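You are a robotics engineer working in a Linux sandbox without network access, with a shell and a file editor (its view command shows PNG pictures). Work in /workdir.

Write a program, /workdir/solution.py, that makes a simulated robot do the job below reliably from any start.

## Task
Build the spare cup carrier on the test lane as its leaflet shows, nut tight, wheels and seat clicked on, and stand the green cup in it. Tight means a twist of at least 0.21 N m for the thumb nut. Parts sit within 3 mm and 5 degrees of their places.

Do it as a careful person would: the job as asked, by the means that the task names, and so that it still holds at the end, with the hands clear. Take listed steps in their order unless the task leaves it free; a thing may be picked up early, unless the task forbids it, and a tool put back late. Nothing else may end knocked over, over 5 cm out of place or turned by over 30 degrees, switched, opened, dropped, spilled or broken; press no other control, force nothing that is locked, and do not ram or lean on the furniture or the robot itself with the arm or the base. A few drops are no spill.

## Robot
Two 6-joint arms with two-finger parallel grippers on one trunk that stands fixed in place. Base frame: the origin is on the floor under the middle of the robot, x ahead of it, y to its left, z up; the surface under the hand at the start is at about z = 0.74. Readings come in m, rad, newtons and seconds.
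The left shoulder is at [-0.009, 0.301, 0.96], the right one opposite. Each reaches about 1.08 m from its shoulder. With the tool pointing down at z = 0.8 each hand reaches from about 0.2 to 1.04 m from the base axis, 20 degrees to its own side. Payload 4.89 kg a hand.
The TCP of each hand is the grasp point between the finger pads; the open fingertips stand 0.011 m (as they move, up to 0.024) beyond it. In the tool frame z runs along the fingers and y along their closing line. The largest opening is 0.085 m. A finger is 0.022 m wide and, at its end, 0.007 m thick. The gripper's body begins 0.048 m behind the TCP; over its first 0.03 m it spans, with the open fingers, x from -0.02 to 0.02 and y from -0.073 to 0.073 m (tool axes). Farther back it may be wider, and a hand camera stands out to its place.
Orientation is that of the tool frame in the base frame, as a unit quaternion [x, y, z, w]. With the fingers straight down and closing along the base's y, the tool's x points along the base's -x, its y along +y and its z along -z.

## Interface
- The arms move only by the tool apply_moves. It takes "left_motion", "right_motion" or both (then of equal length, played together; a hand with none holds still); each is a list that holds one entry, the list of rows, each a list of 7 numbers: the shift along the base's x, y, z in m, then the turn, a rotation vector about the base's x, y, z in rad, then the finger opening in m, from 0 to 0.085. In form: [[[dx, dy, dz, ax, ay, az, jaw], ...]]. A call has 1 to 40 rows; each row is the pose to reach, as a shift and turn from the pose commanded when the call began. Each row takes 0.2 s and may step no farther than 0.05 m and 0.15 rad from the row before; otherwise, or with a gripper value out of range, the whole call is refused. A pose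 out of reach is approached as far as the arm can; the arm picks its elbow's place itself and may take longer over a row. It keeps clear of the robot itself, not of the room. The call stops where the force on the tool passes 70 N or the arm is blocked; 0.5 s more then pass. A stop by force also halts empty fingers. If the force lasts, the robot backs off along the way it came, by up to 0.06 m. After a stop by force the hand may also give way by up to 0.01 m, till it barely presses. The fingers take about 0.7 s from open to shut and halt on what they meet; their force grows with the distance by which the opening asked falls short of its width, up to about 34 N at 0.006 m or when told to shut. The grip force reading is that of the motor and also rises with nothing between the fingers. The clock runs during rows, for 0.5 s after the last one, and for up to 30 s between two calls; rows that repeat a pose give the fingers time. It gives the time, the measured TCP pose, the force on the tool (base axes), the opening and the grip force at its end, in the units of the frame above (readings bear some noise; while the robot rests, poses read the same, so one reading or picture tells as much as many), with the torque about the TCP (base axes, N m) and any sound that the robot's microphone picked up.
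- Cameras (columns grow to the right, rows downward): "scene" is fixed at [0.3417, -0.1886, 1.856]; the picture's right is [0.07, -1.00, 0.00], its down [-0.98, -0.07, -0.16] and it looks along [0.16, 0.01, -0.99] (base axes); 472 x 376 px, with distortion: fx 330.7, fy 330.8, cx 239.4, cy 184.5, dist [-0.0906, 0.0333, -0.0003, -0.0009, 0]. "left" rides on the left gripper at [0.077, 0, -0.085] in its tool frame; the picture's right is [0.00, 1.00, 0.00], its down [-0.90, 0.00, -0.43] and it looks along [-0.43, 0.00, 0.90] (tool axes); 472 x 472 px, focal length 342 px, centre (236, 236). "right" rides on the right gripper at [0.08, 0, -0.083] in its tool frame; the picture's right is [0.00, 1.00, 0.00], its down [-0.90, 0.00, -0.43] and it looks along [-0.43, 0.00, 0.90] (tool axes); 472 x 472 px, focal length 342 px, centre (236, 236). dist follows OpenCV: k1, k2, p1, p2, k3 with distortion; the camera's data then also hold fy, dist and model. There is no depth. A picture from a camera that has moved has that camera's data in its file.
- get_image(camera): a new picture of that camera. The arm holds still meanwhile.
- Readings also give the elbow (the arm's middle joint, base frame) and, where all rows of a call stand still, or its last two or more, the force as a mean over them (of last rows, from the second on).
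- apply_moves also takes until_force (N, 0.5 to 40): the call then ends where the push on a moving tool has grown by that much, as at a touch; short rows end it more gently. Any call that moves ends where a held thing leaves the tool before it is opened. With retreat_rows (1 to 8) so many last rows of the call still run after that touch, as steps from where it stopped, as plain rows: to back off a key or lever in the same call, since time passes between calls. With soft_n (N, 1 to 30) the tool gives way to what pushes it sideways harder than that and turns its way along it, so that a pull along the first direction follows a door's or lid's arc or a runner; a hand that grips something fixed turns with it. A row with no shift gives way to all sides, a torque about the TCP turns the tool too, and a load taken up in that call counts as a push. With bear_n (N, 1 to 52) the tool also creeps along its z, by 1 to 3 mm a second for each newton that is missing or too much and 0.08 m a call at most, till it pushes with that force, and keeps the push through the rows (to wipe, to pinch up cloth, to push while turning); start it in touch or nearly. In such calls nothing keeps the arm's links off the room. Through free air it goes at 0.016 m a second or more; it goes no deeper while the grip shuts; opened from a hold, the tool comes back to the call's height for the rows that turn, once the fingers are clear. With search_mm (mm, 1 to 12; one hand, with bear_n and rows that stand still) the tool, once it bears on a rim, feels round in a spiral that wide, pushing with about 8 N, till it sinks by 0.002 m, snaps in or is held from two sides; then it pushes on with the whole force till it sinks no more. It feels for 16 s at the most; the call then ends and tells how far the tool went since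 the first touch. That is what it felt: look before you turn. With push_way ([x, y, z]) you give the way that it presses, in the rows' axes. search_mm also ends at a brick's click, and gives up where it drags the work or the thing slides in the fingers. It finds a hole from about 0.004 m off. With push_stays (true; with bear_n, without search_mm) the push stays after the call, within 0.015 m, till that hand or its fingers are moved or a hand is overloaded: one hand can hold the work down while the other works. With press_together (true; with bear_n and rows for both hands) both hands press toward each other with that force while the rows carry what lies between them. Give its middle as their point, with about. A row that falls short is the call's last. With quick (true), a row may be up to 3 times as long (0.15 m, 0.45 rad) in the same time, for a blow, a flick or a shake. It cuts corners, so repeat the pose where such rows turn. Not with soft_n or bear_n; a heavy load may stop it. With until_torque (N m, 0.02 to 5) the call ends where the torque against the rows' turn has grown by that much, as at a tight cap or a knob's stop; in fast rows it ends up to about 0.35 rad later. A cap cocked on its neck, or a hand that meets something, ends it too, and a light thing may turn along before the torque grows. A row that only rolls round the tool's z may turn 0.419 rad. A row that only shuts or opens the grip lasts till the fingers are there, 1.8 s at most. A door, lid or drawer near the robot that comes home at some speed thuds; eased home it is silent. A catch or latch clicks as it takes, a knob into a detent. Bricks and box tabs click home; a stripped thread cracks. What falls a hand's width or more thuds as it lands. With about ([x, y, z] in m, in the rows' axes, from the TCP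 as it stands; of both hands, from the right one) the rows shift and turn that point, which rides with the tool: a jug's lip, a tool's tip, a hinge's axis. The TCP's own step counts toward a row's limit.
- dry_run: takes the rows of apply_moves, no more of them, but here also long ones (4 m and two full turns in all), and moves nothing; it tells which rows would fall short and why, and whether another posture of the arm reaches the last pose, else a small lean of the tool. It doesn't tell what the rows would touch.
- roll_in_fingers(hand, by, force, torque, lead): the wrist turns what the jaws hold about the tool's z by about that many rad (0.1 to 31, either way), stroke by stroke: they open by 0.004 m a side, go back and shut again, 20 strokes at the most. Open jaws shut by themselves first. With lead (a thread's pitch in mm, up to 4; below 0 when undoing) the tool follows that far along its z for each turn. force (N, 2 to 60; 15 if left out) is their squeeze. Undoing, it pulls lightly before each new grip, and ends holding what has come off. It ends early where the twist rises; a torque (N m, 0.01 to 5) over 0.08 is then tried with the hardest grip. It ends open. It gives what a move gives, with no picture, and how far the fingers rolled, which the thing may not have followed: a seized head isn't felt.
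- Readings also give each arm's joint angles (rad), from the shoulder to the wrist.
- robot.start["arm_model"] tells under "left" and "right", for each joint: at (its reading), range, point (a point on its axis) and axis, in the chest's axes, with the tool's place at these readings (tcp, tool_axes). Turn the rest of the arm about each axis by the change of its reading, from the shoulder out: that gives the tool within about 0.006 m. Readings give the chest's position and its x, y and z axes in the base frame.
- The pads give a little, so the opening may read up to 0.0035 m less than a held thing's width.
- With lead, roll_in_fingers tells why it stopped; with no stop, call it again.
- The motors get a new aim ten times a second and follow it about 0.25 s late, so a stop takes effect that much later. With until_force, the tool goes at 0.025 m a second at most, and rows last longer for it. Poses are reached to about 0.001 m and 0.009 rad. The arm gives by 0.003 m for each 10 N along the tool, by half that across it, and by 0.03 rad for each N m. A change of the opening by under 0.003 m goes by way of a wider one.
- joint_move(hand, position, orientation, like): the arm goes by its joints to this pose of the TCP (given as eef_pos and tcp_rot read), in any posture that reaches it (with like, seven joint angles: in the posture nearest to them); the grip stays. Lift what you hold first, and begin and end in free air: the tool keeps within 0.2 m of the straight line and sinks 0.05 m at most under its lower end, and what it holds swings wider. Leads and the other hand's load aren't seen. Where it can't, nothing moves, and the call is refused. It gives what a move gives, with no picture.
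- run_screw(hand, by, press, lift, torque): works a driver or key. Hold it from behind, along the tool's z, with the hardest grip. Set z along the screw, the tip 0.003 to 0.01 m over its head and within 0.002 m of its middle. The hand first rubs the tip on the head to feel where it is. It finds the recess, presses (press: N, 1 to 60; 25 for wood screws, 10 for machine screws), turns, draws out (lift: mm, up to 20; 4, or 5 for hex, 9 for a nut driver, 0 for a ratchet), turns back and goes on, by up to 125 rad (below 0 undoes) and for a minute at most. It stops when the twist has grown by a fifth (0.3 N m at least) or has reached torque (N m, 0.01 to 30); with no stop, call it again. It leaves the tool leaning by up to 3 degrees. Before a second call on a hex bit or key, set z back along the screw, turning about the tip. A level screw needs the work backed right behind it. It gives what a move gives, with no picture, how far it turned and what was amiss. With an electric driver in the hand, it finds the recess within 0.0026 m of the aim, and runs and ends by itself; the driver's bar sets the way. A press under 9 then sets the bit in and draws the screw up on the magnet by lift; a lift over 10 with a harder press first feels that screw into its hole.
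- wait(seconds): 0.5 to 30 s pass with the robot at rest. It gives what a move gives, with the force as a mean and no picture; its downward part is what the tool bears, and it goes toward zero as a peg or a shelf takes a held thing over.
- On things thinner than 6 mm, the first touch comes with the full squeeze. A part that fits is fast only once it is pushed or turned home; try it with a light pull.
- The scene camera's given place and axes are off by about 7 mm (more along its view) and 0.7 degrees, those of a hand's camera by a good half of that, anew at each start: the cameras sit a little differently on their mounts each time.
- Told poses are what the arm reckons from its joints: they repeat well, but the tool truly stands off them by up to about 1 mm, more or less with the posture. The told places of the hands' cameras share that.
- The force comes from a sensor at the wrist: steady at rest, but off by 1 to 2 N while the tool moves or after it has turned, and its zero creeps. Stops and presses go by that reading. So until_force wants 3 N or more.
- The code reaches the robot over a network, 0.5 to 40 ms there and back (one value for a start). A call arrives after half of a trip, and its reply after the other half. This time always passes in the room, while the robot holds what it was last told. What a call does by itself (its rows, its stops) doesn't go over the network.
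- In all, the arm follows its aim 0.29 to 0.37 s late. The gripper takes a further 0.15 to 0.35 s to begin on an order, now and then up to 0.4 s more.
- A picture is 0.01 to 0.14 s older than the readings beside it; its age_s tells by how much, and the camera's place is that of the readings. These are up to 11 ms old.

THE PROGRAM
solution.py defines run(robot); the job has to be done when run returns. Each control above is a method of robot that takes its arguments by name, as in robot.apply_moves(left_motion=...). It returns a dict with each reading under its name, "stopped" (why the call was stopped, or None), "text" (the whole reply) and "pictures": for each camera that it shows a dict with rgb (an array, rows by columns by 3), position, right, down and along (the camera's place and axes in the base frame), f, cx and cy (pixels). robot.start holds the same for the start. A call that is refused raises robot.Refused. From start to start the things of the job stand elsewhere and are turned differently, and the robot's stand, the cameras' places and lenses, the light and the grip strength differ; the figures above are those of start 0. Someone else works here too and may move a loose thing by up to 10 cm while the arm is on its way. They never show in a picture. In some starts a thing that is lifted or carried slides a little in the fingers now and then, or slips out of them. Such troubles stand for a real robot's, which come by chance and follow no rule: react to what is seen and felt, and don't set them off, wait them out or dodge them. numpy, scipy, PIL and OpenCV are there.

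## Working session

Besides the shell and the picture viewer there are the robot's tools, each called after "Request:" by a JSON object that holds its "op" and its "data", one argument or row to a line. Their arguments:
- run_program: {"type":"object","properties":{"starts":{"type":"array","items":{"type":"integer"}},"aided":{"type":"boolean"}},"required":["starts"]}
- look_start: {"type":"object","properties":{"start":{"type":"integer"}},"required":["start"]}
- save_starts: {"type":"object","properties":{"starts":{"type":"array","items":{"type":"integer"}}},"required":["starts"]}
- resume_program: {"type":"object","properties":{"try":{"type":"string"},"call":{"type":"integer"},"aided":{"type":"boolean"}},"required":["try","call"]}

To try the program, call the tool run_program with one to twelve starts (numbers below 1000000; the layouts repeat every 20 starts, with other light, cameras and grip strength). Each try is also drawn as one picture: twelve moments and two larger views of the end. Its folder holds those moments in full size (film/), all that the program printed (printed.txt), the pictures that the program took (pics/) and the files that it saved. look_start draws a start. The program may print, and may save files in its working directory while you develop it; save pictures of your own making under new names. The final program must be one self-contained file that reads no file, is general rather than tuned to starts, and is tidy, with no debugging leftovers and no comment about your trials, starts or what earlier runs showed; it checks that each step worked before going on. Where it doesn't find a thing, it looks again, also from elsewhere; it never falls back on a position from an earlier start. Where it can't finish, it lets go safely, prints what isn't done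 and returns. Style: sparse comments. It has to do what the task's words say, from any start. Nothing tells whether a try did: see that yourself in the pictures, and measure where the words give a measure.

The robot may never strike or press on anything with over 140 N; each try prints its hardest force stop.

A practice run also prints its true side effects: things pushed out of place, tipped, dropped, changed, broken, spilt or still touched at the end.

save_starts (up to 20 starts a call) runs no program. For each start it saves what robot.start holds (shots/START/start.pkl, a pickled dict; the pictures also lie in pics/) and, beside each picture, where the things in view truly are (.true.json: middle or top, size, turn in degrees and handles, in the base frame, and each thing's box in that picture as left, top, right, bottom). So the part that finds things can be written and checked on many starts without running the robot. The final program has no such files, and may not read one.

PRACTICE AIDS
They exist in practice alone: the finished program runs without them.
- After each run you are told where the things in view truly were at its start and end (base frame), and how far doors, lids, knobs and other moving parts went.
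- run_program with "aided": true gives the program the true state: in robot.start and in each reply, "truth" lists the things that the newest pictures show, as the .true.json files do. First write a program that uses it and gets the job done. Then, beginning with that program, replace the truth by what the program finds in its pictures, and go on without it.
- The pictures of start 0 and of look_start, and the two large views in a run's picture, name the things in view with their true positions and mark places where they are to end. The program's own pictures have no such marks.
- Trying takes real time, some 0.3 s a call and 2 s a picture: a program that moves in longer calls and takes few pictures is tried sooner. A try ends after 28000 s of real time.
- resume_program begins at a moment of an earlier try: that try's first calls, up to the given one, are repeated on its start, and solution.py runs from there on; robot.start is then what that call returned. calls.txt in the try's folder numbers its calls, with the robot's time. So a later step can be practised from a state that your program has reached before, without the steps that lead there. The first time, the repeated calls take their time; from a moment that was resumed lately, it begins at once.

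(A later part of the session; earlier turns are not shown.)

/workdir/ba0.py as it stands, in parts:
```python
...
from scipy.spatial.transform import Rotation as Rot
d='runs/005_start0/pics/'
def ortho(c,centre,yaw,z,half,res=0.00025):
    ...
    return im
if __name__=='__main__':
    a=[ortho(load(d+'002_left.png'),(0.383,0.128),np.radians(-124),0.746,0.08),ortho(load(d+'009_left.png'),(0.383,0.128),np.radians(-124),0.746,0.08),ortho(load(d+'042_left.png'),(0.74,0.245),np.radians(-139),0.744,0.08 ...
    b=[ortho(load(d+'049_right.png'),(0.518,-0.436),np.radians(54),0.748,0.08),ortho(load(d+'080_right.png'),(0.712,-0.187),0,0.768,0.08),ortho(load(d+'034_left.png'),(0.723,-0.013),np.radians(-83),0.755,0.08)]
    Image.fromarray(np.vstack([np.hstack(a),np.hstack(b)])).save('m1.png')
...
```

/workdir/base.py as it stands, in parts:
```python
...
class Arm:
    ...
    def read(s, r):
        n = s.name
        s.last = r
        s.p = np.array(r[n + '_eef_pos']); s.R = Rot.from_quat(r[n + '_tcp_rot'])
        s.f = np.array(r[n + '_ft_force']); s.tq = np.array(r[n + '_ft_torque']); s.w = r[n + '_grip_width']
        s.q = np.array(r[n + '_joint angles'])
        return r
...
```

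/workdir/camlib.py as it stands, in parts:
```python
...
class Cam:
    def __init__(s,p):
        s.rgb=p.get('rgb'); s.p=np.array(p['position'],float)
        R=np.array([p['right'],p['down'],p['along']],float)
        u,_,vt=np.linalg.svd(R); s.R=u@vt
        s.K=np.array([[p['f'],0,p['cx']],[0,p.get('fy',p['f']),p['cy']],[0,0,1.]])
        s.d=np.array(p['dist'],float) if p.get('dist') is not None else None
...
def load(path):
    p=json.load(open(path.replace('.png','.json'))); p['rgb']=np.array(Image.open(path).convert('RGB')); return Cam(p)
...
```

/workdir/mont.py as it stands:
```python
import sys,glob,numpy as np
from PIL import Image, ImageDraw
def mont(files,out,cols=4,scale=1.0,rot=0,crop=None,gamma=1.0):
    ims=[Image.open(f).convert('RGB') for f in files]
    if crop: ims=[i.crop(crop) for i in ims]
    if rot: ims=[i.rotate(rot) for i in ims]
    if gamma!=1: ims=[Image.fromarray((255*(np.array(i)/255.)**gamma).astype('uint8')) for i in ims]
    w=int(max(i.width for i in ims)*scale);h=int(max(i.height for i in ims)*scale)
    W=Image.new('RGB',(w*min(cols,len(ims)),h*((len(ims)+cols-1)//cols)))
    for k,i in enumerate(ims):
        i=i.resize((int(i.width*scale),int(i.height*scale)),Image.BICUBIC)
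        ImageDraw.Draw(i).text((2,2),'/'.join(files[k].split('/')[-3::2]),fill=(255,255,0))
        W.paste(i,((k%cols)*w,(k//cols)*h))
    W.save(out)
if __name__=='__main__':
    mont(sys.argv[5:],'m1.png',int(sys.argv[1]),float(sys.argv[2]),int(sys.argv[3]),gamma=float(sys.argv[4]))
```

View /workdir/m1.png

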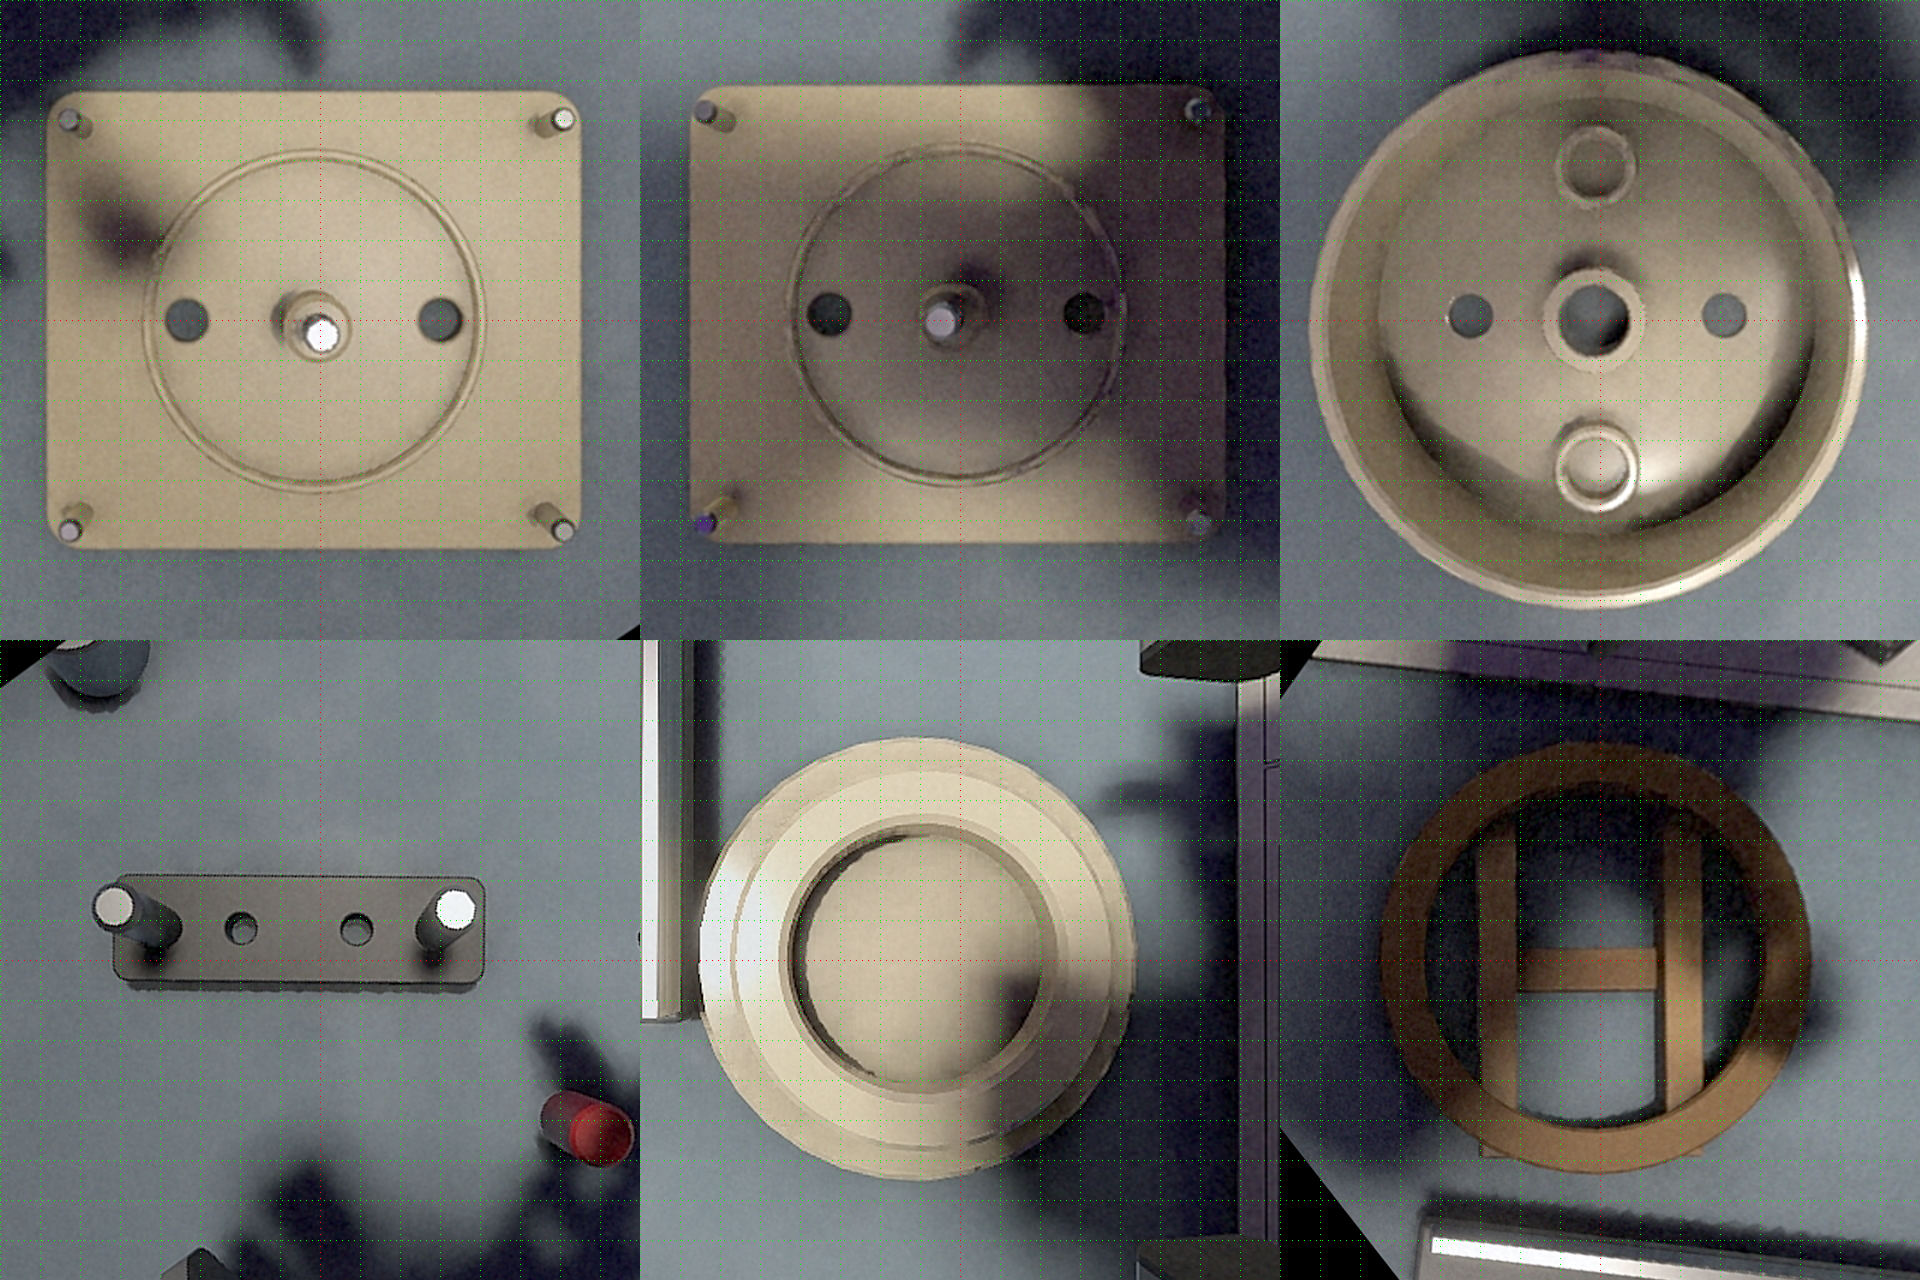

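View /workdir/m2.png

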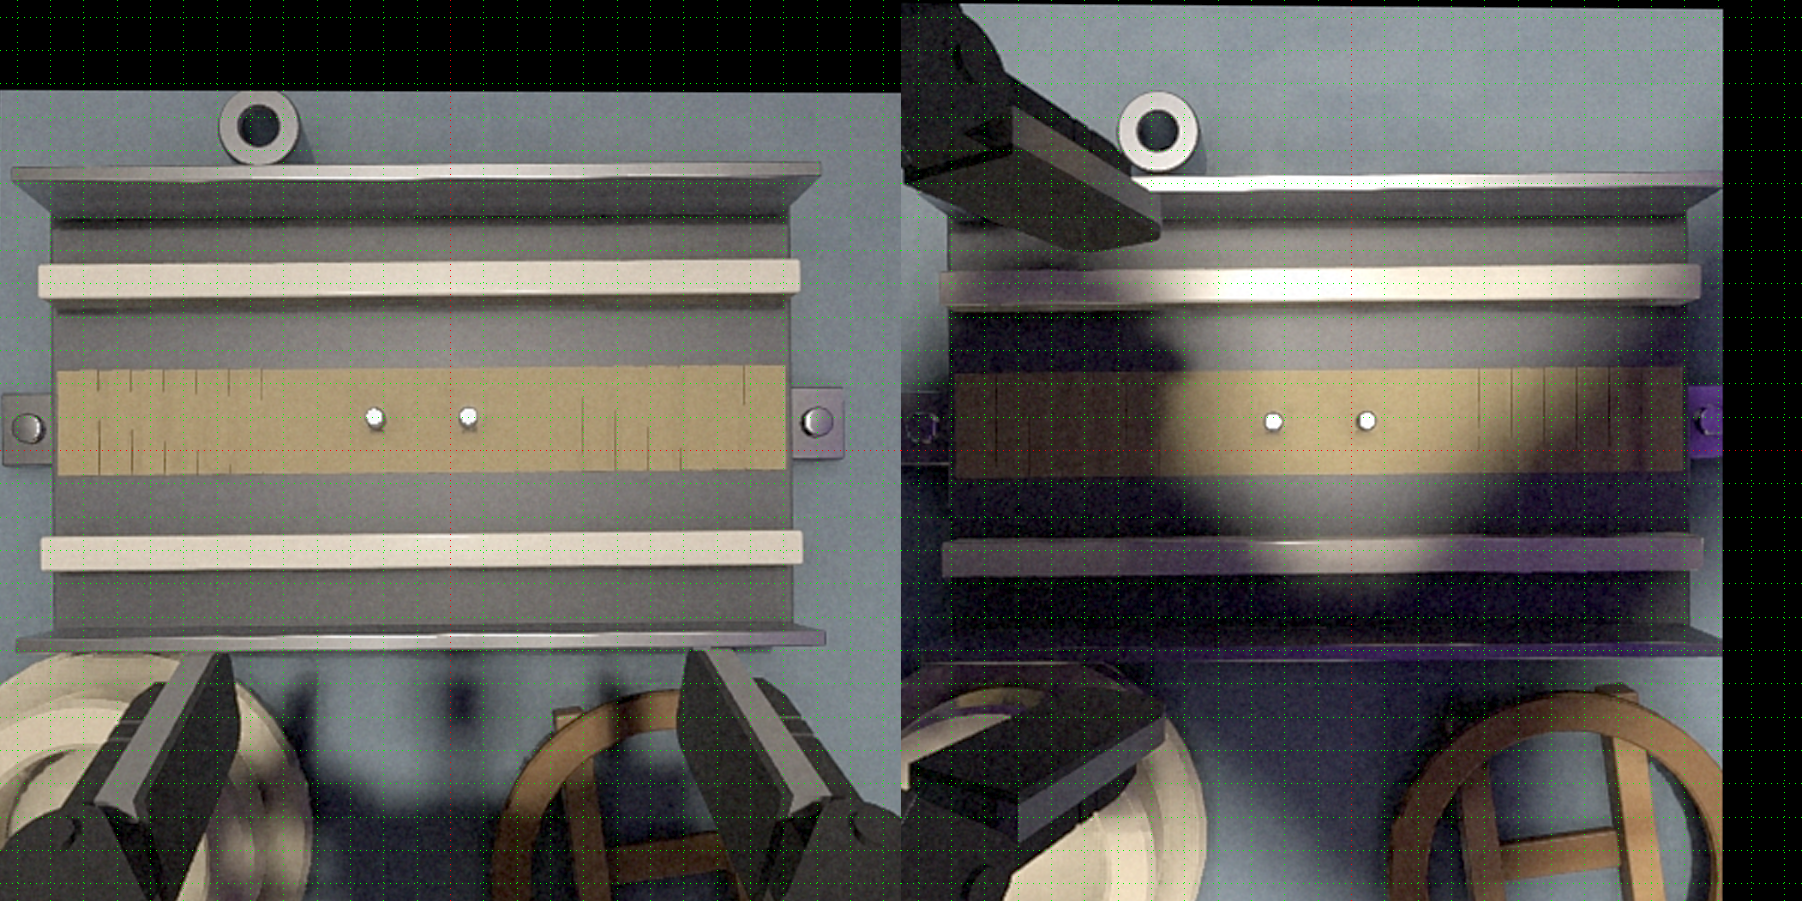

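```bash
mkdir -p /workdir/src; cd /workdir; cat > src/a_geom.py <<'E'
"""Builds the spare cup carrier on the test lane and stands the green cup in it."""
import itertools

import cv2
import numpy as np
from scipy import ndimage
from scipy.spatial.transform import Rotation

MM = 0.001
TABLE = 0.74
UP = np.array([0.0, 0.0, 1.0])


def turn(vector):
    return cv2.Rodrigues(np.asarray(vector, float))[0]


def turn_of(matrix):
    return Rotation.from_matrix(matrix).as_rotvec()


def spin(yaw):
    return turn(yaw * UP)


def wrap(angle, period=2 * np.pi):
    return (angle + period / 2) % period - period / 2


def norm(vector):
    return np.linalg.norm(vector, axis=-1)


class Pose:
    def __init__(self, p, R=None):
        self.p = np.array(p, float)
        self.R = np.eye(3) if R is None else R

    def __mul__(self, other):
        return Pose(self(other.p), self.R @ other.R)

    def __call__(self, points):
        return np.asarray(points) @ self.R.T + self.p

    def inv(self):
        return Pose(-self.p @ self.R, self.R.T)

    def moved(self, shift, rotvec=(0, 0, 0)):
        return Pose(self.p + shift, turn(rotvec) @ self.R)

    @property
    def yaw(self):
        return np.arctan2(self.R[1, 0], self.R[0, 0])

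    @property
    def tilt(self):
        return np.arccos(np.clip(self.R[2, 2], -1, 1))


def circle(centre, radius, z):
    count = int(np.clip(radius / MM * 2.9, 18, 110))
    a = (np.arange(count) + 0.5) * 2 * np.pi / count
    c, s, o = np.cos(a), np.sin(a), np.zeros(count)
    return np.c_[centre[0] + radius * c, centre[1] + radius * s, z + o], np.c_[-s, c, o]


def segment(a, b):
    a, b = np.array(a, float), np.array(b, float)
    count = int(np.clip(norm(b - a) / MM * 0.37, 2, 45))
    k = (np.arange(count)[:, None] + 0.5) / count
    return a + k * (b - a), np.tile((b - a) / norm(b - a), (count, 1))


class Tube:
    """An upright cylinder or cone with a bore, given in mm."""

    def __init__(self, r, z0, z1, at=(0, 0), bore=0, foot=None, holes=()):
        self.r, self.z0, self.z1, self.bore = r * MM, z0 * MM, z1 * MM, bore * MM
        self.foot = self.r if foot is None else foot * MM
        self.at = np.array(at) * MM
        self.holes = np.reshape(holes, (-1, 3)) * MM

    def gap(self, P):
        """Roughly the distance of points from the solid, below zero inside it."""
        z = P[..., 2]
        taper = (self.r - self.foot) * np.clip((self.z1 - z) / (self.z1 - self.z0), 0, 1)
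        d = np.hypot(P[..., 0] - self.at[0], P[..., 1] - self.at[1]) + taper
        side = np.maximum(d - self.r, self.bore - d) if self.bore else d - self.r
        return pierced(self, P, side)

    def outlines(self):
        rims = [circle(self.at, self.r, self.z1), circle(self.at, self.foot, self.z0)]
        if self.bore:
            rims += [circle(self.at, self.bore, self.z1),
                     circle(self.at, self.bore - self.r + self.foot, self.z0)]
        return rims + [circle(h[:2], h[2], self.z1) for h in self.holes]

    def flanks(self, eye):
        away = eye[:2] - self.at
        slope = (self.r - self.foot) / (self.z1 - self.z0)
        level = self.foot + slope * (eye[2] - self.z0)
        if norm(away) < 1.3 * level or self.z1 - self.z0 < 7 * MM:
            return []
        lines = []
        for side in (-1, 1):
            a = np.arctan2(away[1], away[0]) + side * np.arccos(level / norm(away))
            out = np.array([np.cos(a), np.sin(a)])
            lines.append(segment([*(self.at + self.foot * out), self.z0], [*(self.at + self.r * out), self.z1]))
        return lines


class Slab:
    """An upright box given by its half sides, in mm."""

    def __init__(self, hx, hy, z0, z1, at=(0, 0), corner=0, holes=()):
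        self.half, self.z0, self.z1 = np.array([hx, hy]) * MM, z0 * MM, z1 * MM
        self.at, self.corner = np.array(at) * MM, corner * MM
        self.holes = np.reshape(holes, (-1, 3)) * MM

    def gap(self, P):
        x = np.abs(P[..., 0] - self.at[0]) - self.half[0] + self.corner
        y = np.abs(P[..., 1] - self.at[1]) - self.half[1] + self.corner
        side = np.hypot(np.maximum(x, 0), np.maximum(y, 0)) + np.minimum(np.maximum(x, y), 0)
        return pierced(self, P, side - self.corner)

    def outlines(self):
        (x, y), (hx, hy), c = self.at, self.half, self.corner
        lines = [circle(h[:2], h[2], self.z1) for h in self.holes]
        for z in (self.z1, self.z0) if self.z1 - self.z0 > 2 * MM else (self.z1,):
            for s in (-1, 1):
                lines.append(segment([x - hx + c, y + s * hy, z], [x + hx - c, y + s * hy, z]))
                lines.append(segment([x + s * hx, y - hy + c, z], [x + s * hx, y + hy - c, z]))
        return lines

    def flanks(self, eye):
        return []


def pierced(solid, P, side):
    for x, y, r in solid.holes:
        side = np.maximum(side, r - np.hypot(P[..., 0] - x, P[..., 1] - y))
    return np.maximum(side, np.maximum(solid.z0 - P[..., 2], P[..., 2] - solid.z1))


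class Shape:
    def __init__(self, *solids):
        self.solids = solids
        self.rims = [line for s in solids for line in s.outlines()]
        points = np.vstack([p for p, _ in self.rims])
        self.low, self.high = points[:, 2].min(), points[:, 2].max()
        self.reach = norm(points[:, :2]).max()

    def gap(self, P):
        return np.min([s.gap(P) for s in self.solids], axis=0)

    def hides(self, P, eye):
        """Which points this shape hides from the eye, all in its own frame."""
        ray = eye - P
        ray /= norm(ray)[:, None]
        middle = (self.high + self.low) / 2 * UP
        ball = np.hypot(self.reach, (self.high - self.low) / 2)
        along = np.sum((middle - P) * ray, axis=1)
        chord = np.sqrt(np.maximum(ball ** 2 - norm(middle - P) ** 2 + along ** 2, 0))
        first, last = np.maximum(along - chord, 0), along + chord
        rise = np.where(np.abs(ray[:, 2]) < 1e-6, 1e-6, ray[:, 2])
        ends = np.sort(np.c_[self.low - P[:, 2], self.high - P[:, 2]] / rise[:, None], axis=1)
        first, last = np.maximum(first, ends[:, 0]), np.minimum(last, ends[:, 1])
        hidden = last > first
        if hidden.any():
            t = first[hidden, None] + (last - first)[hidden, None] * np.linspace(0.02, 0.98, 28)
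            hidden[hidden] = (self.gap(P[hidden, None] + t[..., None] * ray[hidden, None]) < -0.2 * MM).any(axis=1)
        return hidden

    def edges(self, eye):
        lines = self.rims + [line for s in self.solids for line in s.flanks(eye)]
        return np.vstack([p for p, _ in lines]), np.vstack([t for _, t in lines])
E
cat > meas.py <<'E'
import sys,json; sys.path.insert(0,'src')
exec(open('src/a_geom.py').read())
from PIL import Image
class V:
    def __init__(s,path):
        p=json.load(open(path.replace('.png','.json'))); s.rgb=np.array(Image.open(path).convert('RGB')); s.name=path
        R=np.array([p['right'],p['down'],p['along']]).T; u,_,vt=np.linalg.svd(R)
        s.told=Pose(p['position'],u@vt); s.f=p['f']; s.hand='left' if 'left' in path else 'right'
        s.L=cv2.GaussianBlur(np.log(s.rgb.astype('float32')+12),(0,0),0.6)
        m=np.ones((472,472),'uint8')
        cv2.fillPoly(m,[np.array([[0,330],[60,305],[85,275],[125,275],[135,330],[100,435],[100,472],[0,472]]),np.array([[472,330],[412,305],[387,275],[347,275],[337,330],[372,435],[372,472],[472,472]])],0); m[445:]=0
        m[:4]=0;m[:,:4]=0;m[:,-4:]=0
        s.mask=m
    def cam(s,c): return s.told*Pose(c[:3]*MM,turn(c[3:6]*0.001))
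    def proj(s,P,c):
        q=s.cam(c).inv()(P); return q[:,:2]/q[:,2:]*s.f+235.5
def seek(v,uv,n,rng):
    k=np.arange(-rng-1,rng+1.01,0.5); t=np.c_[-n[:,1],n[:,0]]
    prof=0
    for o in (-1.5,0,1.5):
        G=(uv[:,None]+k[None,:,None]*n[:,None]+o*t[:,None]).astype('float32')
        prof=prof+cv2.remap(v.L,G[...,0],G[...,1],cv2.INTER_CUBIC)/3
    g=norm(prof[:,2:]-prof[:,:-2]); kk=k[1:-1]
    pk=(g[:,1:-1]>=g[:,2:])&(g[:,1:-1]>g[:,:-2])
    sc=np.where(pk,np.minimum(g[:,1:-1],0.5)*np.exp(-0.5*(kk[1:-1]/(0.6*rng))**2),0)
    i=sc.argmax(1)+1; r=np.arange(len(uv))
    a,b,c=g[r,i-1],g[r,i],g[r,i+1]
    off=kk[i]+0.25*(a-c)/np.minimum(a-2*b+c,-1e-6)
    w=np.where(sc.max(1)>0,b*b/(b*b+0.12**2),0)
    return np.where(w>0,off,0),w
M={}
def model(name,fixed=(),**kw):
    def d(f): M[name]=(f,kw,fixed); return f
    return d
S=(-1,1)
@model('sled',t=6,hx=69.5,hy=59.5,h=33,hr=5.7,ro=44.5,ri=42,rt=8,pr=8,pz=28,sr=4.5,px=60,py=50,cr=3,cz=19)
def _(t,hx,hy,h,hr,ro,ri,rt,pr,pz,sr,px,py,cr,cz):
    return Shape(Slab(hx,hy,0,t,corner=9,holes=[(s*h,0,hr) for s in S]),Tube(ro,t,rt,bore=ri),Tube(pr,t,pz),Tube(sr,pz,41),*[Tube(cr,t,cz,(a*px,b*py)) for a in S for b in S])
@model('clamp',t=8,h=14.2,hr=3.8,p=33,pr=5)
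def _(t,h,hr,p,pr):
    return Shape(Slab(45,13,0,t,corner=4,holes=[(s*h,0,hr) for s in S]),*[Tube(pr,t,41,(s*p,0)) for s in S])
@model('drum',ro=61,ri=56.5,t=4,h=33,hr=5.7,uo=12.3,ui=8.5,uz=17,s_=38,so=10.5,si=8,sz=10)
def _(ro,ri,t,h,hr,uo,ui,uz,s_,so,si,sz):
    return Shape(Tube(ro,0,38,bore=ri),Tube(ri,0,t,holes=[(s*h,0,hr) for s in S]+[(0,0,ui)]),Tube(uo,t,uz,bore=ui),*[Tube(so,t,sz,(0,s*s_),bore=si) for s in S])
@model('seat',t=10,b=5,co=48,ci=35,cb=32,fz=10)
def _(t,b,co,ci,cb,fz):
    return Shape(Tube(61,b,t),Tube(co,t,28,bore=ci),Tube(cb+2.3,fz,24,bore=cb))
@model('seal',ri=45,ro=57)
def _(ri,ro): return Shape(Tube(ro,10,15,bore=ri))
@model('lane',L=114,W=68,t=12,ry=41,rw=5,rz=21,wi=64,wz=36,bw=16,bl=112,bz=13,p=14.2,pr=2.8,pz=20,tx=122,tw=11,tz=4)
def _(L,W,t,ry,rw,rz,wi,wz,bw,bl,bz,p,pr,pz,tx,tw,tz):
    return Shape(Slab(L,W,0,t),*[Slab(L,rw,t,rz,(0,s*ry)) for s in S],*[Slab(L,(W-wi)/2,t,wz,(0,s*(W+wi)/2)) for s in S],Slab(bl,bw,bz-1.5,bz),*[Tube(pr,bz,pz,(s*p,0)) for s in S],*[Slab(tx-L,tw,0,tz,(s*tx,0)) for s in S])
@model('nut',r=14,b=5)
def _(r,b): return Shape(Tube(r,0,14,bore=b))
@model('weight',r=12.5,b=6.5)
def _(r,b): return Shape(Tube(r,0,22,bore=b))
@model('wheel',r=11,b=4)
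def _(r,b): return Shape(Tube(r,0,14,bore=b))
@model('slug',r=7)
def _(r): return Shape(Tube(r,0,26))
@model('cup',r=43,f=29,b=40.5)
def _(r,f,b): return Shape(Tube(r,103,106,bore=b),Tube(b+.7,0,103,foot=f,bore=b))
d='runs/005_start0/pics/'
l=lambda s:[V(d+x+'_left.png') for x in s.split()]; r=lambda s:[V(d+x+'_right.png') for x in s.split()]
objs={'sled':([383,128,-124],l('002 004 007 009 012')),'lane':([585,-90,90.4],l('015 018 020 023 025 029')+r('061 064 080 082')),'drum':([740,245,-139],l('037 040 042 044')),'seal':([723,-13,0],l('034 029 020 044')),
 'clamp':([518,-436,54],r('049 052')),'nut':([445,-270,0],r('055 058')),'weight':([496,-137,0],r('061 064')+l('023')),'wheel':([392,-42,0],r('067 070')),'slug':([359,-475,0],r('074 076')),'seat':([712,-187,0],r('080 082')+l('020')),'cup':([704,-361,0],r('086 088'))}
names=[];x0=[];sig=[]
def add(n,v,s): names.append(n);x0.append(v);sig.append(s)
for h,c in (('left',[1,3,6,0,0,0]),('right',[0,9,-3,0,0,0])):
    for i in range(6): add(f'{h}.{i}',c[i],8)
for o,(p,_) in objs.items():
    for i in range(3): add(f'{o}.p{i}',p[i],0.5 if o!='lane' else 10)
    for k,v in M[o][1].items(): add(f'{o}.{k}',v,3)
x0=np.array(x0,float);sig=np.array(sig,float);x=x0.copy();ix={n:i for i,n in enumerate(names)}
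def state(o,x):
    p=x[ix[o+'.p0']:][:3]
    return M[o][0](**{k:x[ix[f'{o}.{k}']] for k in M[o][1]}),Pose([p[0]*MM,p[1]*MM,TABLE],spin(np.radians(p[2])))
def pts(sh,ps,v,x):
    c=x[ix[v.hand+'.0']:][:6]; eye=ps.inv()(v.cam(c).p); P,T=sh.edges(eye); return P,T,eye,c
if __name__=='__main__':
  for it,rng in enumerate([10,10,8,8,6,6,4,4,3,3,3,2,2,2,2]):
    H=np.diag(1/(sig*np.where([(it<5 and '.p' not in n[-3:-1]+'' and n.split('.')[0] in objs and n[-2:] not in('p0','p1','p2')) for n in names],0.03,1))**2)*(1)
    g=H@(x0-x); tot=[]
    for o,(p,vs) in objs.items():
        sh,ps=state(o,x); own=[i for i,n in enumerate(names) if n.startswith(o+'.')]
        pert={}
        for i in own:
            y=x.copy();y[i]+=1e-4;pert[i]=state(o,y)
        for v in vs:
            P,T,eye,c=pts(sh,ps,v,x); uv=v.proj(ps(P),c); t=v.proj(ps(P+T*1e-4),c)-uv; t/=norm(t)[:,None]; n=np.c_[-t[:,1],t[:,0]]
            q=np.clip(uv.round().astype(int),0,471); ok=(v.mask[q[:,1],q[:,0]]>0)&~sh.hides(P,eye)
            if ok.sum()<5: continue
            off,w=seek(v,uv[ok],n[ok],rng); J=np.zeros((ok.sum(),len(x)))
            for i in own+list(range(ix[v.hand+'.0'],ix[v.hand+'.0']+6)):
                y=x.copy();y[i]+=1e-4; s2,p2=pert.get(i,(sh,ps)); P2,_,_,c2=pts(s2,p2,v,y)
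                if len(P2)==len(P): J[:,i]=((v.proj(p2(P2),c2)-uv)*n).sum(1)[ok]/1e-4
            w=w/(1+(off/(0.35*rng))**2)*0.3
            H+=J.T@(J*w[:,None]); g+=J.T@(w*off); tot.append(np.abs(off[w>0.05]))
    x+=np.linalg.solve(H,g); print(it,np.median(np.concatenate(tot)))
  sd=np.sqrt(np.diag(np.linalg.inv(H)))
  for o in ['left','right']+list(objs): print(o,' '.join(f"{n.split('.')[1]}={x[i]:.2f}" for i,n in enumerate(names) if n.startswith(o+'.')))
  np.save('meas.npy',x)
  ims=[]
  for o,(p,vs) in objs.items():
    sh,ps=state(o,x)
    for v in vs[:2]+vs[3:4]*(o in('lane','drum')):
        P,T,eye,c=pts(sh,ps,v,x); uv=v.proj(ps(P),c)[~sh.hides(P,eye)]
        uv=uv[(uv>0).all(1)&(uv<472).all(1)]
        m=(uv.max(0)+uv.min(0))/2; hs=(uv.max(0)-uv.min(0)).max()/2+8; N=480 ; k=N/2/hs
        A=np.array([[k,0,N/2-k*m[0]],[0,k,N/2-k*m[1]]]); im=cv2.warpAffine((255*(v.rgb/255.)**0.7).astype('uint8'),A,(N,N),flags=cv2.INTER_CUBIC)
        for u in uv@A[:,:2].T+A[:,2]: cv2.circle(im,tuple((u*16).astype(int)),12,(255,0,0),-1,cv2.LINE_AA,4)
        ims.append(im)
  ims+= [ims[0]*0]*(-len(ims)%12)
  for j in range(len(ims)//12): Image.fromarray(np.vstack([np.hstack(ims[j*12+i:j*12+i+4]) for i in (0,4,8)])).save(f'm{j+1}.png')
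E
time python3 meas.py
```

```text
0 2.47506036888808
1 2.2603899538517
2 1.7809156104922295
3 1.6689829900860786
4 1.3225236982107162
5 1.296852856874466
6 0.9436145313084126
7 0.8915604650974274
8 0.698639526963234
9 0.6789932996034622
10 0.6622102111577988
11 0.5036734060849994
12 0.49680903600528836
13 0.4922725597862154
14 0.48262193240225315
left 0=-0.17 1=1.78 2=-4.76 3=3.73 4=-3.77 5=4.37
right 0=-0.54 1=8.94 2=4.36 3=7.51 4=2.24 5=-14.99
sled p0=383.57 p1=128.25 p2=-124.21 t=6.92 hx=68.94 hy=59.02 h=32.88 hr=5.43 ro=42.57 ri=42.11 rt=7.92 pr=6.49 pz=25.90 sr=4.24 px=63.76 py=53.23 cr=2.77 cz=15.71
lane p0=582.71 p1=-89.92 p2=90.25 L=113.28 W=69.17 t=13.13 ry=40.12 rw=4.95 rz=22.52 wi=65.47 wz=35.58 bw=16.11 bl=112.58 bz=13.17 p=14.08 pr=1.38 pz=18.67 tx=123.37 tw=11.63 tz=3.69
drum p0=740.52 p1=245.36 p2=-139.28 ro=59.80 ri=57.45 t=3.13 h=32.54 hr=5.04 uo=11.11 ui=9.26 uz=15.28 s_=38.04 so=9.33 si=9.06 sz=9.03
seal p0=722.83 p1=-11.73 p2=0.00 ri=44.59 ro=56.68
clamp p0=517.48 p1=-436.03 p2=54.33 t=8.77 h=14.15 hr=3.69 p=33.03 pr=4.76
nut p0=443.95 p1=-269.52 p2=-0.00 r=13.13 b=4.86
weight p0=495.17 p1=-137.27 p2=0.00 r=12.14 b=6.33
wheel p0=391.47 p1=-42.01 p2=0.00 r=10.61 b=3.95
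slug p0=358.35 p1=-475.03 p2=0.00 r=6.84
seat p0=710.97 p1=-187.06 p2=-0.00 t=7.89 b=5.67 co=46.24 ci=33.57 cb=34.76 fz=10.64
cup p0=702.85 p1=-360.91 p2=-0.00 r=43.13 f=29.65 b=43.14
real	0m16.849s
user	0m27.180s
sys	0m0.455s
```

View /workdir/m1.png

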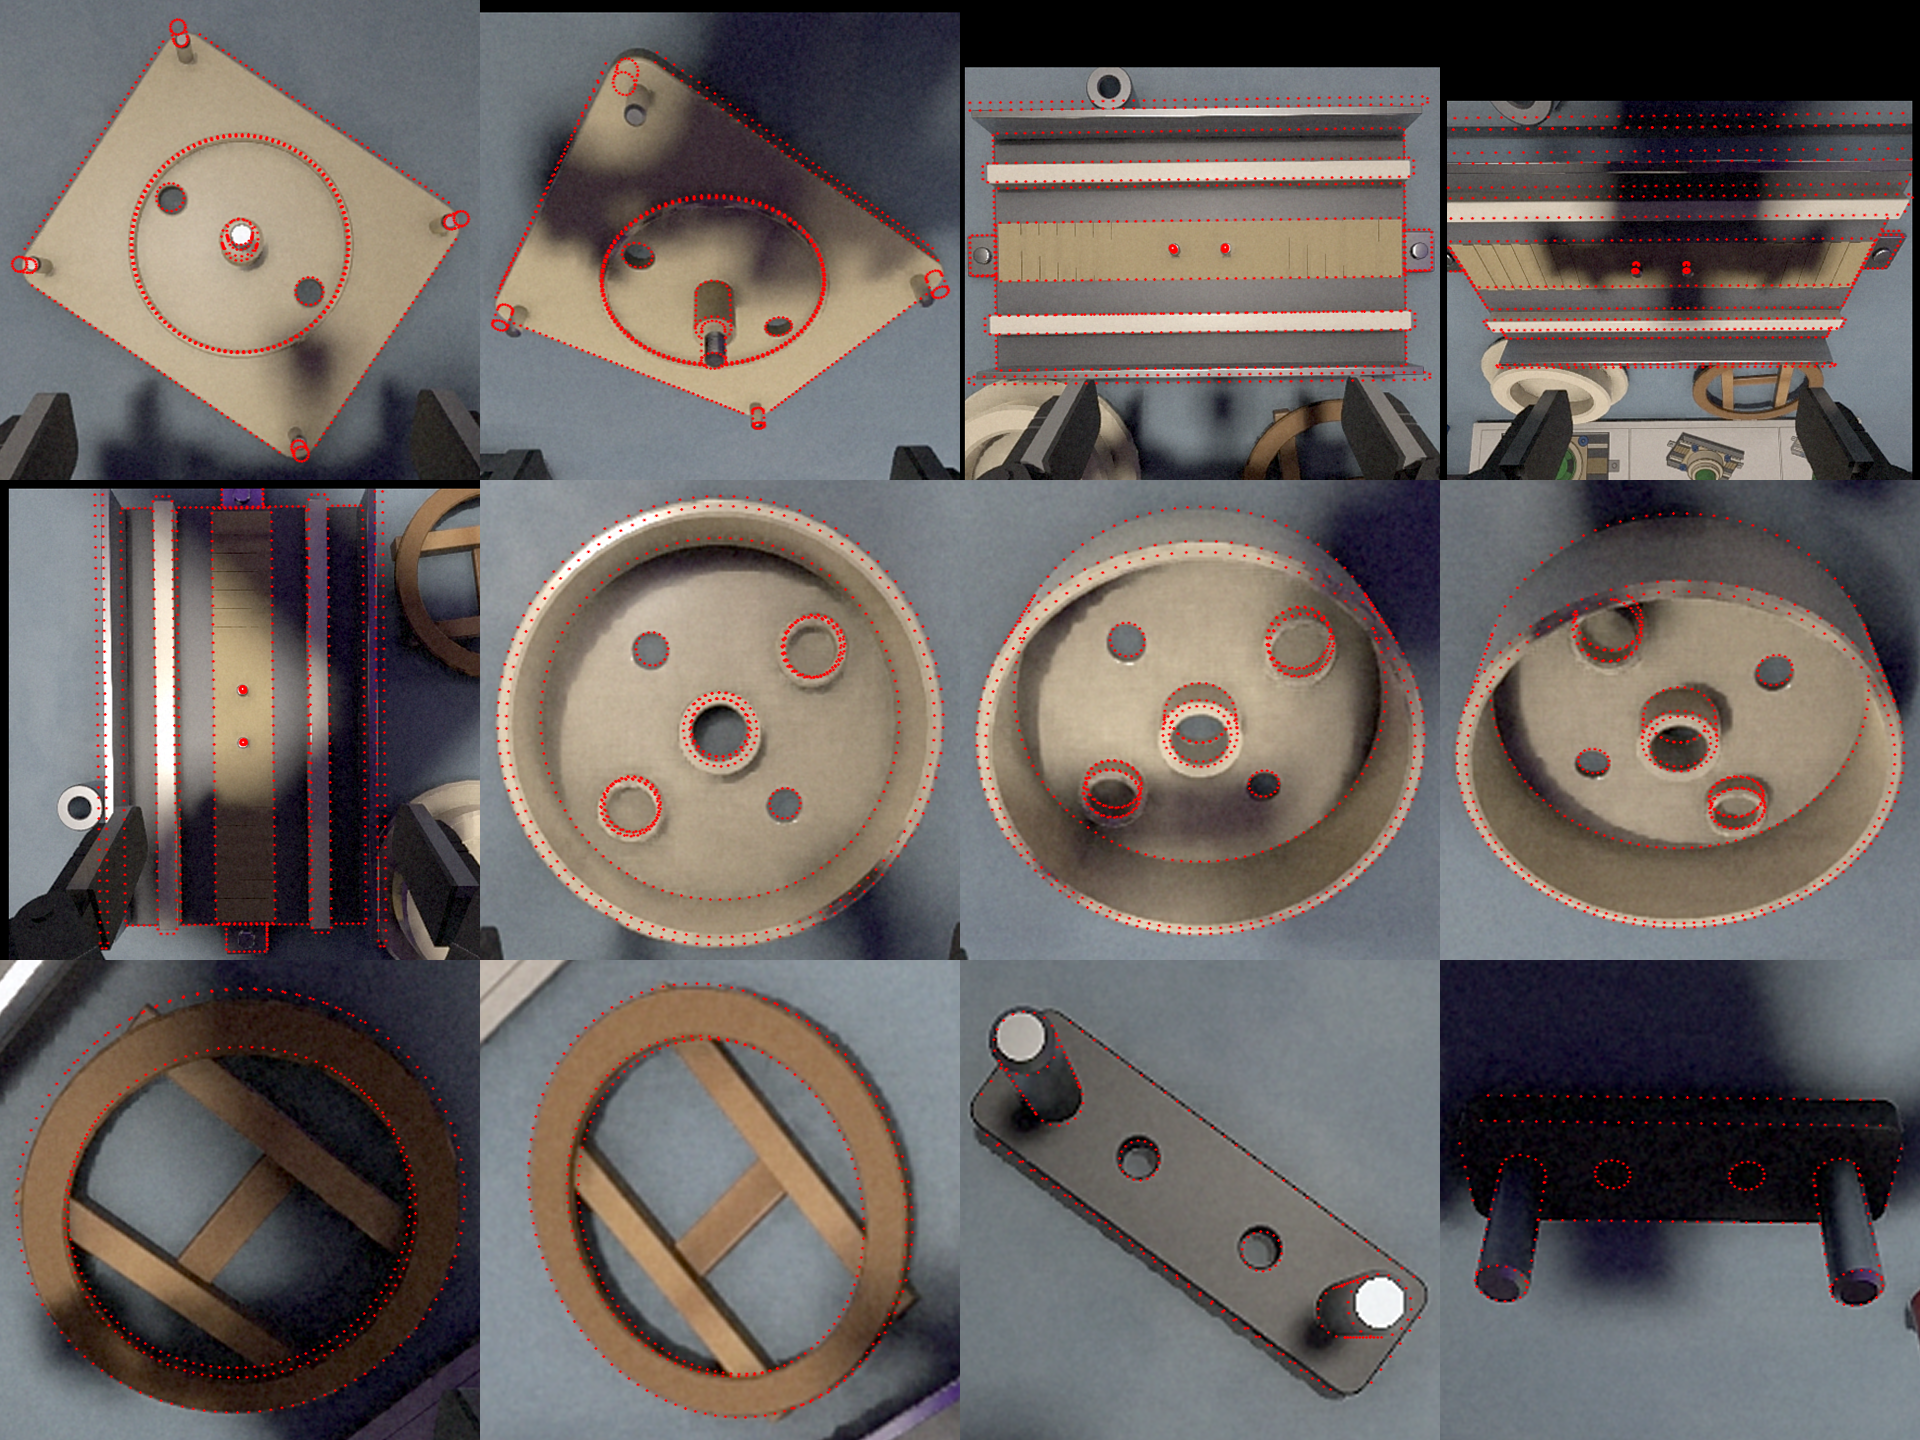

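```bash
cd /workdir; cat > tri.py <<'E'
from meas import *
x=np.load('meas.npy')
def tri(o,obs):
    A=np.zeros((3,3));b=np.zeros(3); sh,ps=state(o,x)
    for f,u,v_ in obs:
        v=V(d+f+'.png'); c=v.cam(x[ix[v.hand+'.0']:][:6]); dd=c.R@np.array([(471-u-235.5)/v.f,(471-v_-235.5)/v.f,1]); dd/=norm(dd)
        Mx=np.eye(3)-np.outer(dd,dd);A+=Mx;b+=Mx@c.p
    return (ps.inv()(np.linalg.solve(A,b))/MM).round(1)
print(tri('sled',[('002_left',374,266),('004_left',839.5-472,258),('012_left',249,907-472)]))
print(tri('sled',[('002_left',273,417),('004_left',759-472,402),('012_left',90,783-472)]))
print(tri('sled',[('002_left',92,295),('004_left',563.5-472,278.5),('009_left',1664-1416,419)]))
print(tri('sled',[('002_left',233,285.5),('004_left',705.5-472,239),('012_left',233,731-472)]))
print(tri('lane',[('015_left',698.5-472,774-472),('023_left',256.5,1230-944),('020_left',1672-1416,756-472)]))
print(tri('lane',[('015_left',513-472,657-472),('018_left',1029-944,677-472)]))
print(tri('lane',[('015_left',515-472,907-472),('025_left',755-472,1005-944)]))
print(tri('lane',[('015_left',526-472,698-472),('018_left',1019-944,712-472)]))
E
python3 tri.py; python3 - <<'E'
from mont import *
d='runs/005_start0/pics/'
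mont([d+'020_left.png',d+'025_left.png'],'m1.png',2,2,180,gamma=0.6)
E
```

```text
[58.4 48.9 19. ]
[ 58.1 -49.1  19.3]
[-59.5 -49.1  18.3]
[-0.6  0.  39.8]
[13.8 -0.1 20. ]
[109.  -65.6  35.9]
[113.8  69.5  28.7]
[110.6 -44.6  23.3]
```

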